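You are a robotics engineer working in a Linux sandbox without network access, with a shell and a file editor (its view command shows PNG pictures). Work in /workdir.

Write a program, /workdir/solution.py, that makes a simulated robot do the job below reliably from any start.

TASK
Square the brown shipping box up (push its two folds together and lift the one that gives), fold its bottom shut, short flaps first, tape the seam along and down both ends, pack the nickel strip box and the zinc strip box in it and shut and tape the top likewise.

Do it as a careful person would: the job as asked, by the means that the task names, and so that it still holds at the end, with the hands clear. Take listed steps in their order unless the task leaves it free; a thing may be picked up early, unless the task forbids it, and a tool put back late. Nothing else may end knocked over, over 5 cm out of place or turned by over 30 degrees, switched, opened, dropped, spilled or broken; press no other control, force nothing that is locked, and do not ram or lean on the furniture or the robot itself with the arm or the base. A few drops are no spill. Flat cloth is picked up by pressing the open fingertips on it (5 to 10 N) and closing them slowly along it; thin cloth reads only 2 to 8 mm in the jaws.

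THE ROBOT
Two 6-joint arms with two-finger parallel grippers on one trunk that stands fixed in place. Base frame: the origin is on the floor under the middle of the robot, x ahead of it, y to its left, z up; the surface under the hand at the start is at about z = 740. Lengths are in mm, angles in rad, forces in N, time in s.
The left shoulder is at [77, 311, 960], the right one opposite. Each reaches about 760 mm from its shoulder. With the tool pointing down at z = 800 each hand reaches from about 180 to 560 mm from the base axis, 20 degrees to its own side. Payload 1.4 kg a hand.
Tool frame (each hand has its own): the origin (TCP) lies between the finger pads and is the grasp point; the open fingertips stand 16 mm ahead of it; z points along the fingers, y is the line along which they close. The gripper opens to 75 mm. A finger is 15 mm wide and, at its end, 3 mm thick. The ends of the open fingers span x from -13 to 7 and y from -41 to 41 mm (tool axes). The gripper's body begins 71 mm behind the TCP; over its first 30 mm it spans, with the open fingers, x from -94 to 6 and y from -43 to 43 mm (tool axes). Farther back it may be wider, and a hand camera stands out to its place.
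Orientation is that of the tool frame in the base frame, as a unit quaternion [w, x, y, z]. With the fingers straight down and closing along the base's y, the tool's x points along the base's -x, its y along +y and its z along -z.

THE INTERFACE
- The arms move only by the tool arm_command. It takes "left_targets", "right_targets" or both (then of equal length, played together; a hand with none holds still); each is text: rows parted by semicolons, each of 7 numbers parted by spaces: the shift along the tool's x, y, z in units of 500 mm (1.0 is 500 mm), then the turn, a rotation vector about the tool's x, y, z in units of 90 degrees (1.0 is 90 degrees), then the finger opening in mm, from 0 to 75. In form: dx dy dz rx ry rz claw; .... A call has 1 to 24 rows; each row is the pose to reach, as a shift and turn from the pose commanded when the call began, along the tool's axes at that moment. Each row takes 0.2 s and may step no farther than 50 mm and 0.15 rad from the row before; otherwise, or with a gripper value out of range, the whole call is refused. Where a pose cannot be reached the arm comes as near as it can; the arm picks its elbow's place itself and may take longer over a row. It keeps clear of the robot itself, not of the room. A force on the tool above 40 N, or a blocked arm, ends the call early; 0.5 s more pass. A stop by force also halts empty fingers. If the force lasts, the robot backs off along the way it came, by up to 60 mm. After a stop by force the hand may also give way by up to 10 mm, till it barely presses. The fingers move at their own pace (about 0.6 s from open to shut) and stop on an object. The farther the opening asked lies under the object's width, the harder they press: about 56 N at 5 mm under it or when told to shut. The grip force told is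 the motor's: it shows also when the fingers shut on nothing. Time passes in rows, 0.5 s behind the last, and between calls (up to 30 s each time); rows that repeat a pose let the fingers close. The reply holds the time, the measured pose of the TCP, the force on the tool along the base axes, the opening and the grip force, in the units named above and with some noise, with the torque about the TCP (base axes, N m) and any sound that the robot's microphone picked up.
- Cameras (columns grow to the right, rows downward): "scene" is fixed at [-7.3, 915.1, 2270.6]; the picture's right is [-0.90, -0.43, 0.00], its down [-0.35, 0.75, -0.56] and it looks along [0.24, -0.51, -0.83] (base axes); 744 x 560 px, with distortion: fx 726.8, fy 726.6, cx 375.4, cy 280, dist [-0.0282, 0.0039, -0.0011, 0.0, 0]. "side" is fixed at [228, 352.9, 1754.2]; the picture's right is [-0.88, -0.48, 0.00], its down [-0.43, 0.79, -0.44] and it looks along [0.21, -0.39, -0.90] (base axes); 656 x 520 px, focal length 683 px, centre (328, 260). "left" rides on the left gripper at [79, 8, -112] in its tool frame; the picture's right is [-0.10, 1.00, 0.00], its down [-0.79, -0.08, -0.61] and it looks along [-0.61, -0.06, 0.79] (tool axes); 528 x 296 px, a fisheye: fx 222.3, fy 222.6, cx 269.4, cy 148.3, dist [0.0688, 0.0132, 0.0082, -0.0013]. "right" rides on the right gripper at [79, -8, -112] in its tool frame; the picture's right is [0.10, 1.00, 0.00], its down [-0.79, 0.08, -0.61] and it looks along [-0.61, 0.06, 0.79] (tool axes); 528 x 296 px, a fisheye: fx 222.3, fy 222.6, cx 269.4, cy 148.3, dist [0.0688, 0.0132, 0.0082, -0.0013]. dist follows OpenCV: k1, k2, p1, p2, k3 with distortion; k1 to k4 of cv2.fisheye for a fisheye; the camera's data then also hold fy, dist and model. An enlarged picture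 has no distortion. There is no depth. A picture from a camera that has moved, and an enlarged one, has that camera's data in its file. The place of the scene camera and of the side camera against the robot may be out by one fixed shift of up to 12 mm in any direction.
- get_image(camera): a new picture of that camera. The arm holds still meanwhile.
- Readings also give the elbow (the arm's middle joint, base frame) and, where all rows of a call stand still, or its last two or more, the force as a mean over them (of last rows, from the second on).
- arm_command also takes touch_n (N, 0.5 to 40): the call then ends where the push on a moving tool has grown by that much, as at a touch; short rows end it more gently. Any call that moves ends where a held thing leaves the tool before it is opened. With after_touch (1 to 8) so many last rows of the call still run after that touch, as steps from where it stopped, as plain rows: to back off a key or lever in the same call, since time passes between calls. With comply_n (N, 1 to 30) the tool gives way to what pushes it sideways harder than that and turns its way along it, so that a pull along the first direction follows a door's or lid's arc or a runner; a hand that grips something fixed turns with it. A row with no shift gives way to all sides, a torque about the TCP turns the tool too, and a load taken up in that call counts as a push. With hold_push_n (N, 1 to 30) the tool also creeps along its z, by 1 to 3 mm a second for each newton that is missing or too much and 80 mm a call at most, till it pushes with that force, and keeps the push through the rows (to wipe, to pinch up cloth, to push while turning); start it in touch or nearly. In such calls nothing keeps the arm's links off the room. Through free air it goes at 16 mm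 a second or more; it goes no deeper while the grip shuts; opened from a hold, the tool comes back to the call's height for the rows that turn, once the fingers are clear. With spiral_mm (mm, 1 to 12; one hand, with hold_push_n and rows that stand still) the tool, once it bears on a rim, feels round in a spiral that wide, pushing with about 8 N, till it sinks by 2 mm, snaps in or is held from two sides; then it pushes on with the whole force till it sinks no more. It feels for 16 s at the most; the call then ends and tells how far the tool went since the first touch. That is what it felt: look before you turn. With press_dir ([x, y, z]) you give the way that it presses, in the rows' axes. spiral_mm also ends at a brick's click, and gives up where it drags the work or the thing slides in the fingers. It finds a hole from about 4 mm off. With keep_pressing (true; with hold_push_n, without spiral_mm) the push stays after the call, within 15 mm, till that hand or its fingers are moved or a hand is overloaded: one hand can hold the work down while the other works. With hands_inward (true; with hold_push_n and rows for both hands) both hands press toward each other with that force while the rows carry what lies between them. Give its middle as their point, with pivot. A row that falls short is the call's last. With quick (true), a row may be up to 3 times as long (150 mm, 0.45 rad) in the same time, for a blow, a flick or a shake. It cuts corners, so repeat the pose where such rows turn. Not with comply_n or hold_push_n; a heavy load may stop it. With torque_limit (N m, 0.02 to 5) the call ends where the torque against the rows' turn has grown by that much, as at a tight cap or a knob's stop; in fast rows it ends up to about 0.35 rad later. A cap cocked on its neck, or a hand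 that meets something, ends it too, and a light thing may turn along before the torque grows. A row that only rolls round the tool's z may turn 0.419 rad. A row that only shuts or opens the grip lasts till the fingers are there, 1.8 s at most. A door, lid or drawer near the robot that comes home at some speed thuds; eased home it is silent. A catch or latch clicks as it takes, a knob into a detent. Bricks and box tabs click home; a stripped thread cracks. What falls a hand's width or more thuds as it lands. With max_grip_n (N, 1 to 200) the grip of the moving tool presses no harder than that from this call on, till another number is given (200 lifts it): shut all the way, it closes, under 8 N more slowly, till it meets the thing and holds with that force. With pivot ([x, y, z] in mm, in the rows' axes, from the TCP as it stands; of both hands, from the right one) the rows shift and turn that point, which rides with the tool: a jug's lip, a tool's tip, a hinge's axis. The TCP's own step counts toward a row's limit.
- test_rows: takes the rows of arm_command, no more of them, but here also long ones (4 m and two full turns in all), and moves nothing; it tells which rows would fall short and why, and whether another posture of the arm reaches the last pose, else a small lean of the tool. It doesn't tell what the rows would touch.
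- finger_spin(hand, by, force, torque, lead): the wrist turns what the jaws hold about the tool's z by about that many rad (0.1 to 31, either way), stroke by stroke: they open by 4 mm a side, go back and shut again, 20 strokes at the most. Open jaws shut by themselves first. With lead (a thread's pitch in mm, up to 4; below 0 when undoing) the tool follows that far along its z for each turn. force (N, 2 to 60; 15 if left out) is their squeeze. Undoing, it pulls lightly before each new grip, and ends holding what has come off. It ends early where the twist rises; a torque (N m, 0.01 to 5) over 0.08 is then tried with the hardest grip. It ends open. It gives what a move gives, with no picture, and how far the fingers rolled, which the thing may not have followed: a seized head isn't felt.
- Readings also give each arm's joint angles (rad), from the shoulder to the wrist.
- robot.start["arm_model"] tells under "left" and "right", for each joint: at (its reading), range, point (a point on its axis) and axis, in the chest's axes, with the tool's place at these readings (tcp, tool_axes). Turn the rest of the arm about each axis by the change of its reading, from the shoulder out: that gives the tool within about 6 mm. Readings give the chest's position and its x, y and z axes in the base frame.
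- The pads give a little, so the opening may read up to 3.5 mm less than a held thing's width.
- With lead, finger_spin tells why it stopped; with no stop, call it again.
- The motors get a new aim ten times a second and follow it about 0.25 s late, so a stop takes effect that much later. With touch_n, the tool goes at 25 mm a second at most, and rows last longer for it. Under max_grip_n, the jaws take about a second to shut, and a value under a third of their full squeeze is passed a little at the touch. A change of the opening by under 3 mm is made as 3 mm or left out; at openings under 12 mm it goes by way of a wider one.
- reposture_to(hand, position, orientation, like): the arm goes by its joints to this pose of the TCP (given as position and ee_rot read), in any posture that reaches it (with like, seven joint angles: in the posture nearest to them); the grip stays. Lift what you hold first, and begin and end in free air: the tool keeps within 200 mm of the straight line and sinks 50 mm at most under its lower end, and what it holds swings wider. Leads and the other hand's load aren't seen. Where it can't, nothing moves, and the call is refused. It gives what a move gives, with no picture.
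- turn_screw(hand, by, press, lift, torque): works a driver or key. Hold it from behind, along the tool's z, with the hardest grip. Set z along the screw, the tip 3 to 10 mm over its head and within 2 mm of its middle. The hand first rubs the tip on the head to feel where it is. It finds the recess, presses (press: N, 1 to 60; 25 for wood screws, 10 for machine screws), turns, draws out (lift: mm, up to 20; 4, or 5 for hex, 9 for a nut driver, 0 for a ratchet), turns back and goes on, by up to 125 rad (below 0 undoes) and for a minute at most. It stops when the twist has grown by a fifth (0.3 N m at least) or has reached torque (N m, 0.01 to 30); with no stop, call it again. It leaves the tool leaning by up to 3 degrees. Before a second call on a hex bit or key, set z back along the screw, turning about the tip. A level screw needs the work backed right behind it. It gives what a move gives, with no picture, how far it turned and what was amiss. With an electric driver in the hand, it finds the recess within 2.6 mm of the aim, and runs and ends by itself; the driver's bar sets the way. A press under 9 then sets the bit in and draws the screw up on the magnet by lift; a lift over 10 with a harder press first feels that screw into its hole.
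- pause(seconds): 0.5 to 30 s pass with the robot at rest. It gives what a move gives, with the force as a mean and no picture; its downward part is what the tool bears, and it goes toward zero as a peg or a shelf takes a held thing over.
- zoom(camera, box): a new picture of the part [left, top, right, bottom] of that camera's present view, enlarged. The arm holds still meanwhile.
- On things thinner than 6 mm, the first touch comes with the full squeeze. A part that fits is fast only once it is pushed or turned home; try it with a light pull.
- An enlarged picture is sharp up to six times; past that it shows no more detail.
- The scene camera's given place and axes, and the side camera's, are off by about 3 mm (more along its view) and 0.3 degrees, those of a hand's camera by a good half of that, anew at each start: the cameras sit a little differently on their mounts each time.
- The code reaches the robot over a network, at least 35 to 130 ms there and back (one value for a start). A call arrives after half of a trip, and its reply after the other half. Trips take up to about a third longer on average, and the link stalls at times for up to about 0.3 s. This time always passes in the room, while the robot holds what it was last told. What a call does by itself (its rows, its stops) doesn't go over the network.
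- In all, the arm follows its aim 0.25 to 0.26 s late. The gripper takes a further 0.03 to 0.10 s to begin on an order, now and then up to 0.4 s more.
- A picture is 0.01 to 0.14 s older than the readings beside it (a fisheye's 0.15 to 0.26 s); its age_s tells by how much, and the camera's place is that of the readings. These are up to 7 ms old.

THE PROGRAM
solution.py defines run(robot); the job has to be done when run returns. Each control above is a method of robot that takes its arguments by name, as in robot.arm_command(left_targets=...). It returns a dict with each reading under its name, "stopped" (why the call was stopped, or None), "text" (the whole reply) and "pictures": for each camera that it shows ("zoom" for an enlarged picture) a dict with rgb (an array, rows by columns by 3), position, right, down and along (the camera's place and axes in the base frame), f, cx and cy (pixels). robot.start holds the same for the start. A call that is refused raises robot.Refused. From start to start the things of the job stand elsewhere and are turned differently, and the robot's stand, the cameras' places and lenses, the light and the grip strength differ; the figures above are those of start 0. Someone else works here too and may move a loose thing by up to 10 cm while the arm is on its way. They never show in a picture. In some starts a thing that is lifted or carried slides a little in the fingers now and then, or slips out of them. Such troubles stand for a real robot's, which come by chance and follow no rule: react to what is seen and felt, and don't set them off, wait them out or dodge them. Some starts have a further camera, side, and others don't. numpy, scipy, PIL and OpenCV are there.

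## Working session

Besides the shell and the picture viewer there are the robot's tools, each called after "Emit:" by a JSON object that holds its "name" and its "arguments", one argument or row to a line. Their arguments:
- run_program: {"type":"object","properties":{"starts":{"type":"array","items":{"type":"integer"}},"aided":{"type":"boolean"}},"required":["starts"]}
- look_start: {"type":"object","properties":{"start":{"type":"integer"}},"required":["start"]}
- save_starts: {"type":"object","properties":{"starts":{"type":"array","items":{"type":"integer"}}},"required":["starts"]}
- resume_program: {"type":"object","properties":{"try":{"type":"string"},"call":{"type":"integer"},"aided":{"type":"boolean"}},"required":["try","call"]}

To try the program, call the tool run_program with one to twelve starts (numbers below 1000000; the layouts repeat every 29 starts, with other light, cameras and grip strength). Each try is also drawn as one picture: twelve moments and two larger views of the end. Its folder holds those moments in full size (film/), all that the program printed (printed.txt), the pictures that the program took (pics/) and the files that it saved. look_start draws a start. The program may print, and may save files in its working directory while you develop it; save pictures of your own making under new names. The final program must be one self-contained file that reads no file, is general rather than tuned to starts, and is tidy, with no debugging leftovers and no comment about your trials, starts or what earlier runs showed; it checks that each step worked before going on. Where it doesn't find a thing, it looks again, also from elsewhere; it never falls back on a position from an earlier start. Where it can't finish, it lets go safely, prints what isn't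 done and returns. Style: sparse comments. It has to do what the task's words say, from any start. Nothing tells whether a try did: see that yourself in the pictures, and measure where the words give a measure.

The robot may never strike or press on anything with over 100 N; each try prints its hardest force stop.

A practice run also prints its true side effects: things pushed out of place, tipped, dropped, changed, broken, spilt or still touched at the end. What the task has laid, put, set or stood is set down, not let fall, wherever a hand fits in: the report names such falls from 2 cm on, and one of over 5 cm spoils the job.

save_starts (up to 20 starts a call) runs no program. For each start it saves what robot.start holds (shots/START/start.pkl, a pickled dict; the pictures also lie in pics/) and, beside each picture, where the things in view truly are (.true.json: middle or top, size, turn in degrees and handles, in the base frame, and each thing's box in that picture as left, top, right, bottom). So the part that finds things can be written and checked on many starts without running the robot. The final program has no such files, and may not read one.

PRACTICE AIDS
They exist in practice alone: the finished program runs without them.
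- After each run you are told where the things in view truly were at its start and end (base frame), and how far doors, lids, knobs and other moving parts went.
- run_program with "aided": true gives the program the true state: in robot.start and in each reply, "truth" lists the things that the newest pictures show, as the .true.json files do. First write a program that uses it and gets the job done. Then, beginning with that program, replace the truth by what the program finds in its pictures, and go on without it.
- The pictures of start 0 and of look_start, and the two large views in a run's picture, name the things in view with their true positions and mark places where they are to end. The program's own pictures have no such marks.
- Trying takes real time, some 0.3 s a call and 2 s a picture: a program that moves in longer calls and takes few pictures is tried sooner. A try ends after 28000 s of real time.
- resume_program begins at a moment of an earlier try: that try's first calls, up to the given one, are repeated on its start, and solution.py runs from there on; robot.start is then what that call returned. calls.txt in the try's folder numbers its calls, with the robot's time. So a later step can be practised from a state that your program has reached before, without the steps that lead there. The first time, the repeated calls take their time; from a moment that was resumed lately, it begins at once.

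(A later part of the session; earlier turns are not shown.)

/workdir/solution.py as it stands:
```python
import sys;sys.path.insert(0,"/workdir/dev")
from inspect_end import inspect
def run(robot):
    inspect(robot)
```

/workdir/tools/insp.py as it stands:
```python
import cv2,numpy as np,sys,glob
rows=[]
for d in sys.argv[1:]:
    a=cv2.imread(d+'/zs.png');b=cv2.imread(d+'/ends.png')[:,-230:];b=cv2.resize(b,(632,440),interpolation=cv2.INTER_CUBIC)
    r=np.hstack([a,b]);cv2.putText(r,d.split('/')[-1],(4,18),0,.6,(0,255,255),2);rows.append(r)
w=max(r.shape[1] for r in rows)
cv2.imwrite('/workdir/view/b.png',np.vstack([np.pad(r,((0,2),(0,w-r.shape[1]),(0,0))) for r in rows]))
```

Emit:
{"name": "resume_program", "arguments": {
  "try": "125_start410",
  "call": 1042,
  "aided": true
}}

```text
start 410: the program ran to its end; ended at 1998 s after 17 calls; force stops 0; side effects: none; picture: runs/129_start410/film.png
truly, at the start (base frame, mm): brown shipping box middle [284.0, -54.0, 742.0], turned -93.0 degrees; nickel strip box middle [266.0, 149.0, 758.0], turned -128.0 degrees; brown shipping box inside top [245.0, -52.0, 813.0], turned -93.0 degrees; zinc strip box middle [485.0, 115.0, 758.0], turned 0.0 degrees; brown shipping box left wall middle [286.0, -24.0, 748.0], turned to 2.0 degrees (shut 90.0, open 0.0); brown shipping box left bottom flap middle [208.0, -21.0, 748.0], turned to 0.0 degrees (shut 90.0, open 0.0); brown shipping box front bottom flap middle [203.0, -50.0, 742.0], turned to 0.0 degrees (shut 90.0, open 0.0); brown shipping box back wall middle [277.0, -194.0, 751.0], turned to 178.0 degrees (shut 90.0, open 0.0); brown shipping box back bottom flap middle [196.0, -190.0, 751.0], turned to 0.0 degrees (shut 90.0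, open 0.0); brown shipping box left top flap middle [363.0, -28.0, 748.0], turned to 0.0 degrees (shut 90.0, open 0.0); brown shipping box front top flap middle [365.0, -59.0, 742.0], turned to 0.0 degrees (shut 90.0, open 0.0); brown shipping box right wall middle [276.0, -224.0, 744.0], turned to 2.0 degrees (shut 90.0, open 0.0); brown shipping box back top flap middle [358.0, -198.0, 751.0], turned to 0.0 degrees (shut 90.0, open 0.0); brown shipping box right bottom flap middle [198.0, -220.0, 744.0], turned to -0.0 degrees (shut 90.0, open 0.0); brown shipping box right top flap middle [353.0, -228.0, 744.0], turned to -0.0 degrees (shut 90.0, open 0.0); red tape gun middle [322.0, -404.0, 769.0], turned 9.0 degrees
truly, at the end (base frame, mm): brown shipping box middle [374.0, 114.0, 787.0], turned 20.0 degrees; nickel strip box middle [410.0, 69.0, 764.0], turned 110.0 degrees; brown shipping box inside top [398.0, 46.0, 748.0], turned 20.0 degrees; zinc strip box middle [365.0, 36.0, 765.0], turned 110.0 degrees; red tape gun middle [337.0, -401.0, 769.0], turned 9.0 degrees; brown shipping box front top flap middle [386.0, 80.0, 833.0], turned to 90.3 degrees (shut 90.0, open 0.0); brown shipping box left top flap middle [336.0, 24.0, 829.0], turned to 90.0 degrees (shut 90.0, open 0.0); brown shipping box right top flap middle [461.0, 68.0, 829.0], turned to 90.0 degrees (shut 90.0, open 0.0); brown shipping box front bottom flap middle [386.0, 80.0, 742.0], turned to 90.0 degrees (shut 90.0, open 0.0); brown shipping box back top flap middle [411.0, 12.0, 833.0], turned to 89.9 degrees (shut 90.0, open 0.0); brown shipping box left wall middle [303.0, 12.0, 787.0], turned to 89.7 degrees (shut 90.0, open 0.0); brown shipping box right wall middle [494.0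, 80.0, 787.0], turned to 89.7 degrees (shut 90.0, open 0.0); brown shipping box back wall middle [423.0, -22.0, 787.0], turned to 90.3 degrees (shut 90.0, open 0.0); brown shipping box left bottom flap middle [336.0, 24.0, 745.0], turned to 89.7 degrees (shut 90.0, open 0.0); brown shipping box back bottom flap middle [411.0, 12.0, 742.0], turned to 90.0 degrees (shut 90.0, open 0.0)
truly, parts that move: brown shipping box left wall turns from 90 (shut) to 0 (open) degrees: 2 at the start, 2 to 135 on the way, 89.7 at the end; brown shipping box left bottom flap turns from 90 (shut) to 0 (open) degrees: 0 at the start, 0 to 142.2 on the way, 89.7 at the end; brown shipping box front bottom flap turns from 90 (shut) to 0 (open) degrees: 0 at the start, -0.7 to 90.3 on the way, 90 at the end; brown shipping box back wall turns from 90 (shut) to 0 (open) degrees: 178 at the start, 45 to 178 on the way, 90.3 at the end; brown shipping box back bottom flap turns from 90 (shut) to 0 (open) degrees: 0 at the start, -4 to 90.4 on the way, 90 at the end; brown shipping box left top flap turns from 90 (shut) to 0 (open) degrees: 0 at the start, 0 to 129.3 on the way, 90 at the end; brown shipping box front top flap turns from 90 (shut) to 0 (open) degrees: 0 at the start, -2.2 to 90.4 on the way, 90.3 at the end; brown shipping box right wall turns from 90 (shut) to 0 (open) degrees: 2 at the start, 2 to 135 on the way, 89.7 at the end
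box [398.62545032  46.3421313   20.        ]
leaflet [ 560. -110.    0.]
view left (110, 100, 130)
view left (-120, 60, 170)
(103, 0, -45) left fit 0.8677685950413223 [ 0.2 -3.6  0.4  0.4 -0.6 -3.1]
(-103, 0, -45) left fit 0.9041095890410958 [ 1.9 -0.5  5.7  1.3  0.1 -2.8]
(0, 0, 0) left fit 0.9548022598870056 [ 7.1 -5.2  7.4  3.4  0.4 -1.7]
```

```bash
cd /workdir; cp solution.py dev/stub_inspect.py; cp old/final_123.py solution.py; cmp solution.py runs/125_start400/solution.py && echo restored; python3 tools/insp.py runs/128_start* runs/129_start*
```

```text
restored
```

View /workdir/view/b.png

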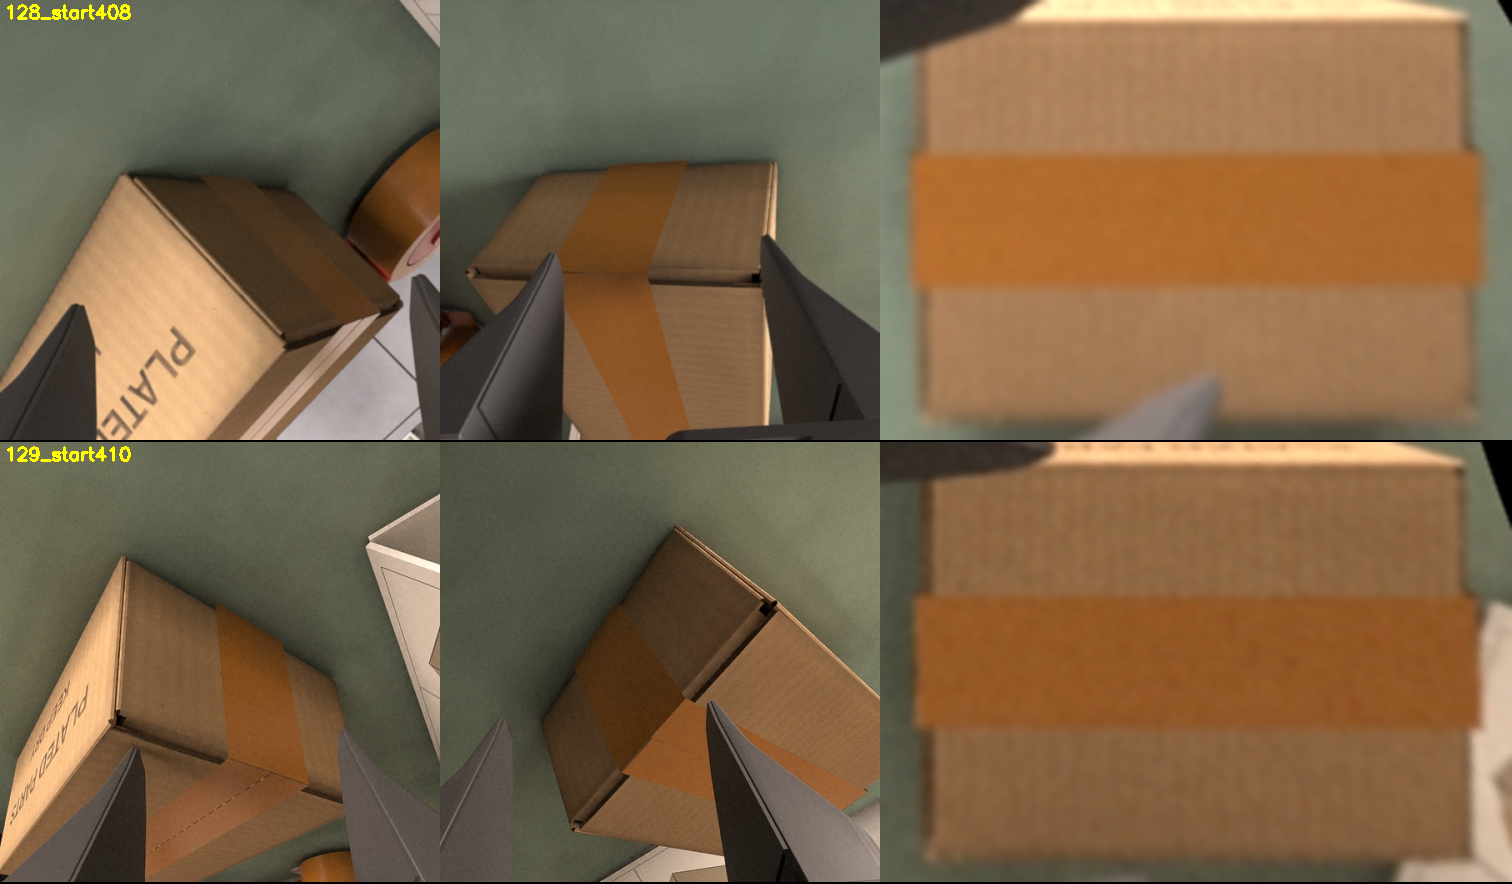

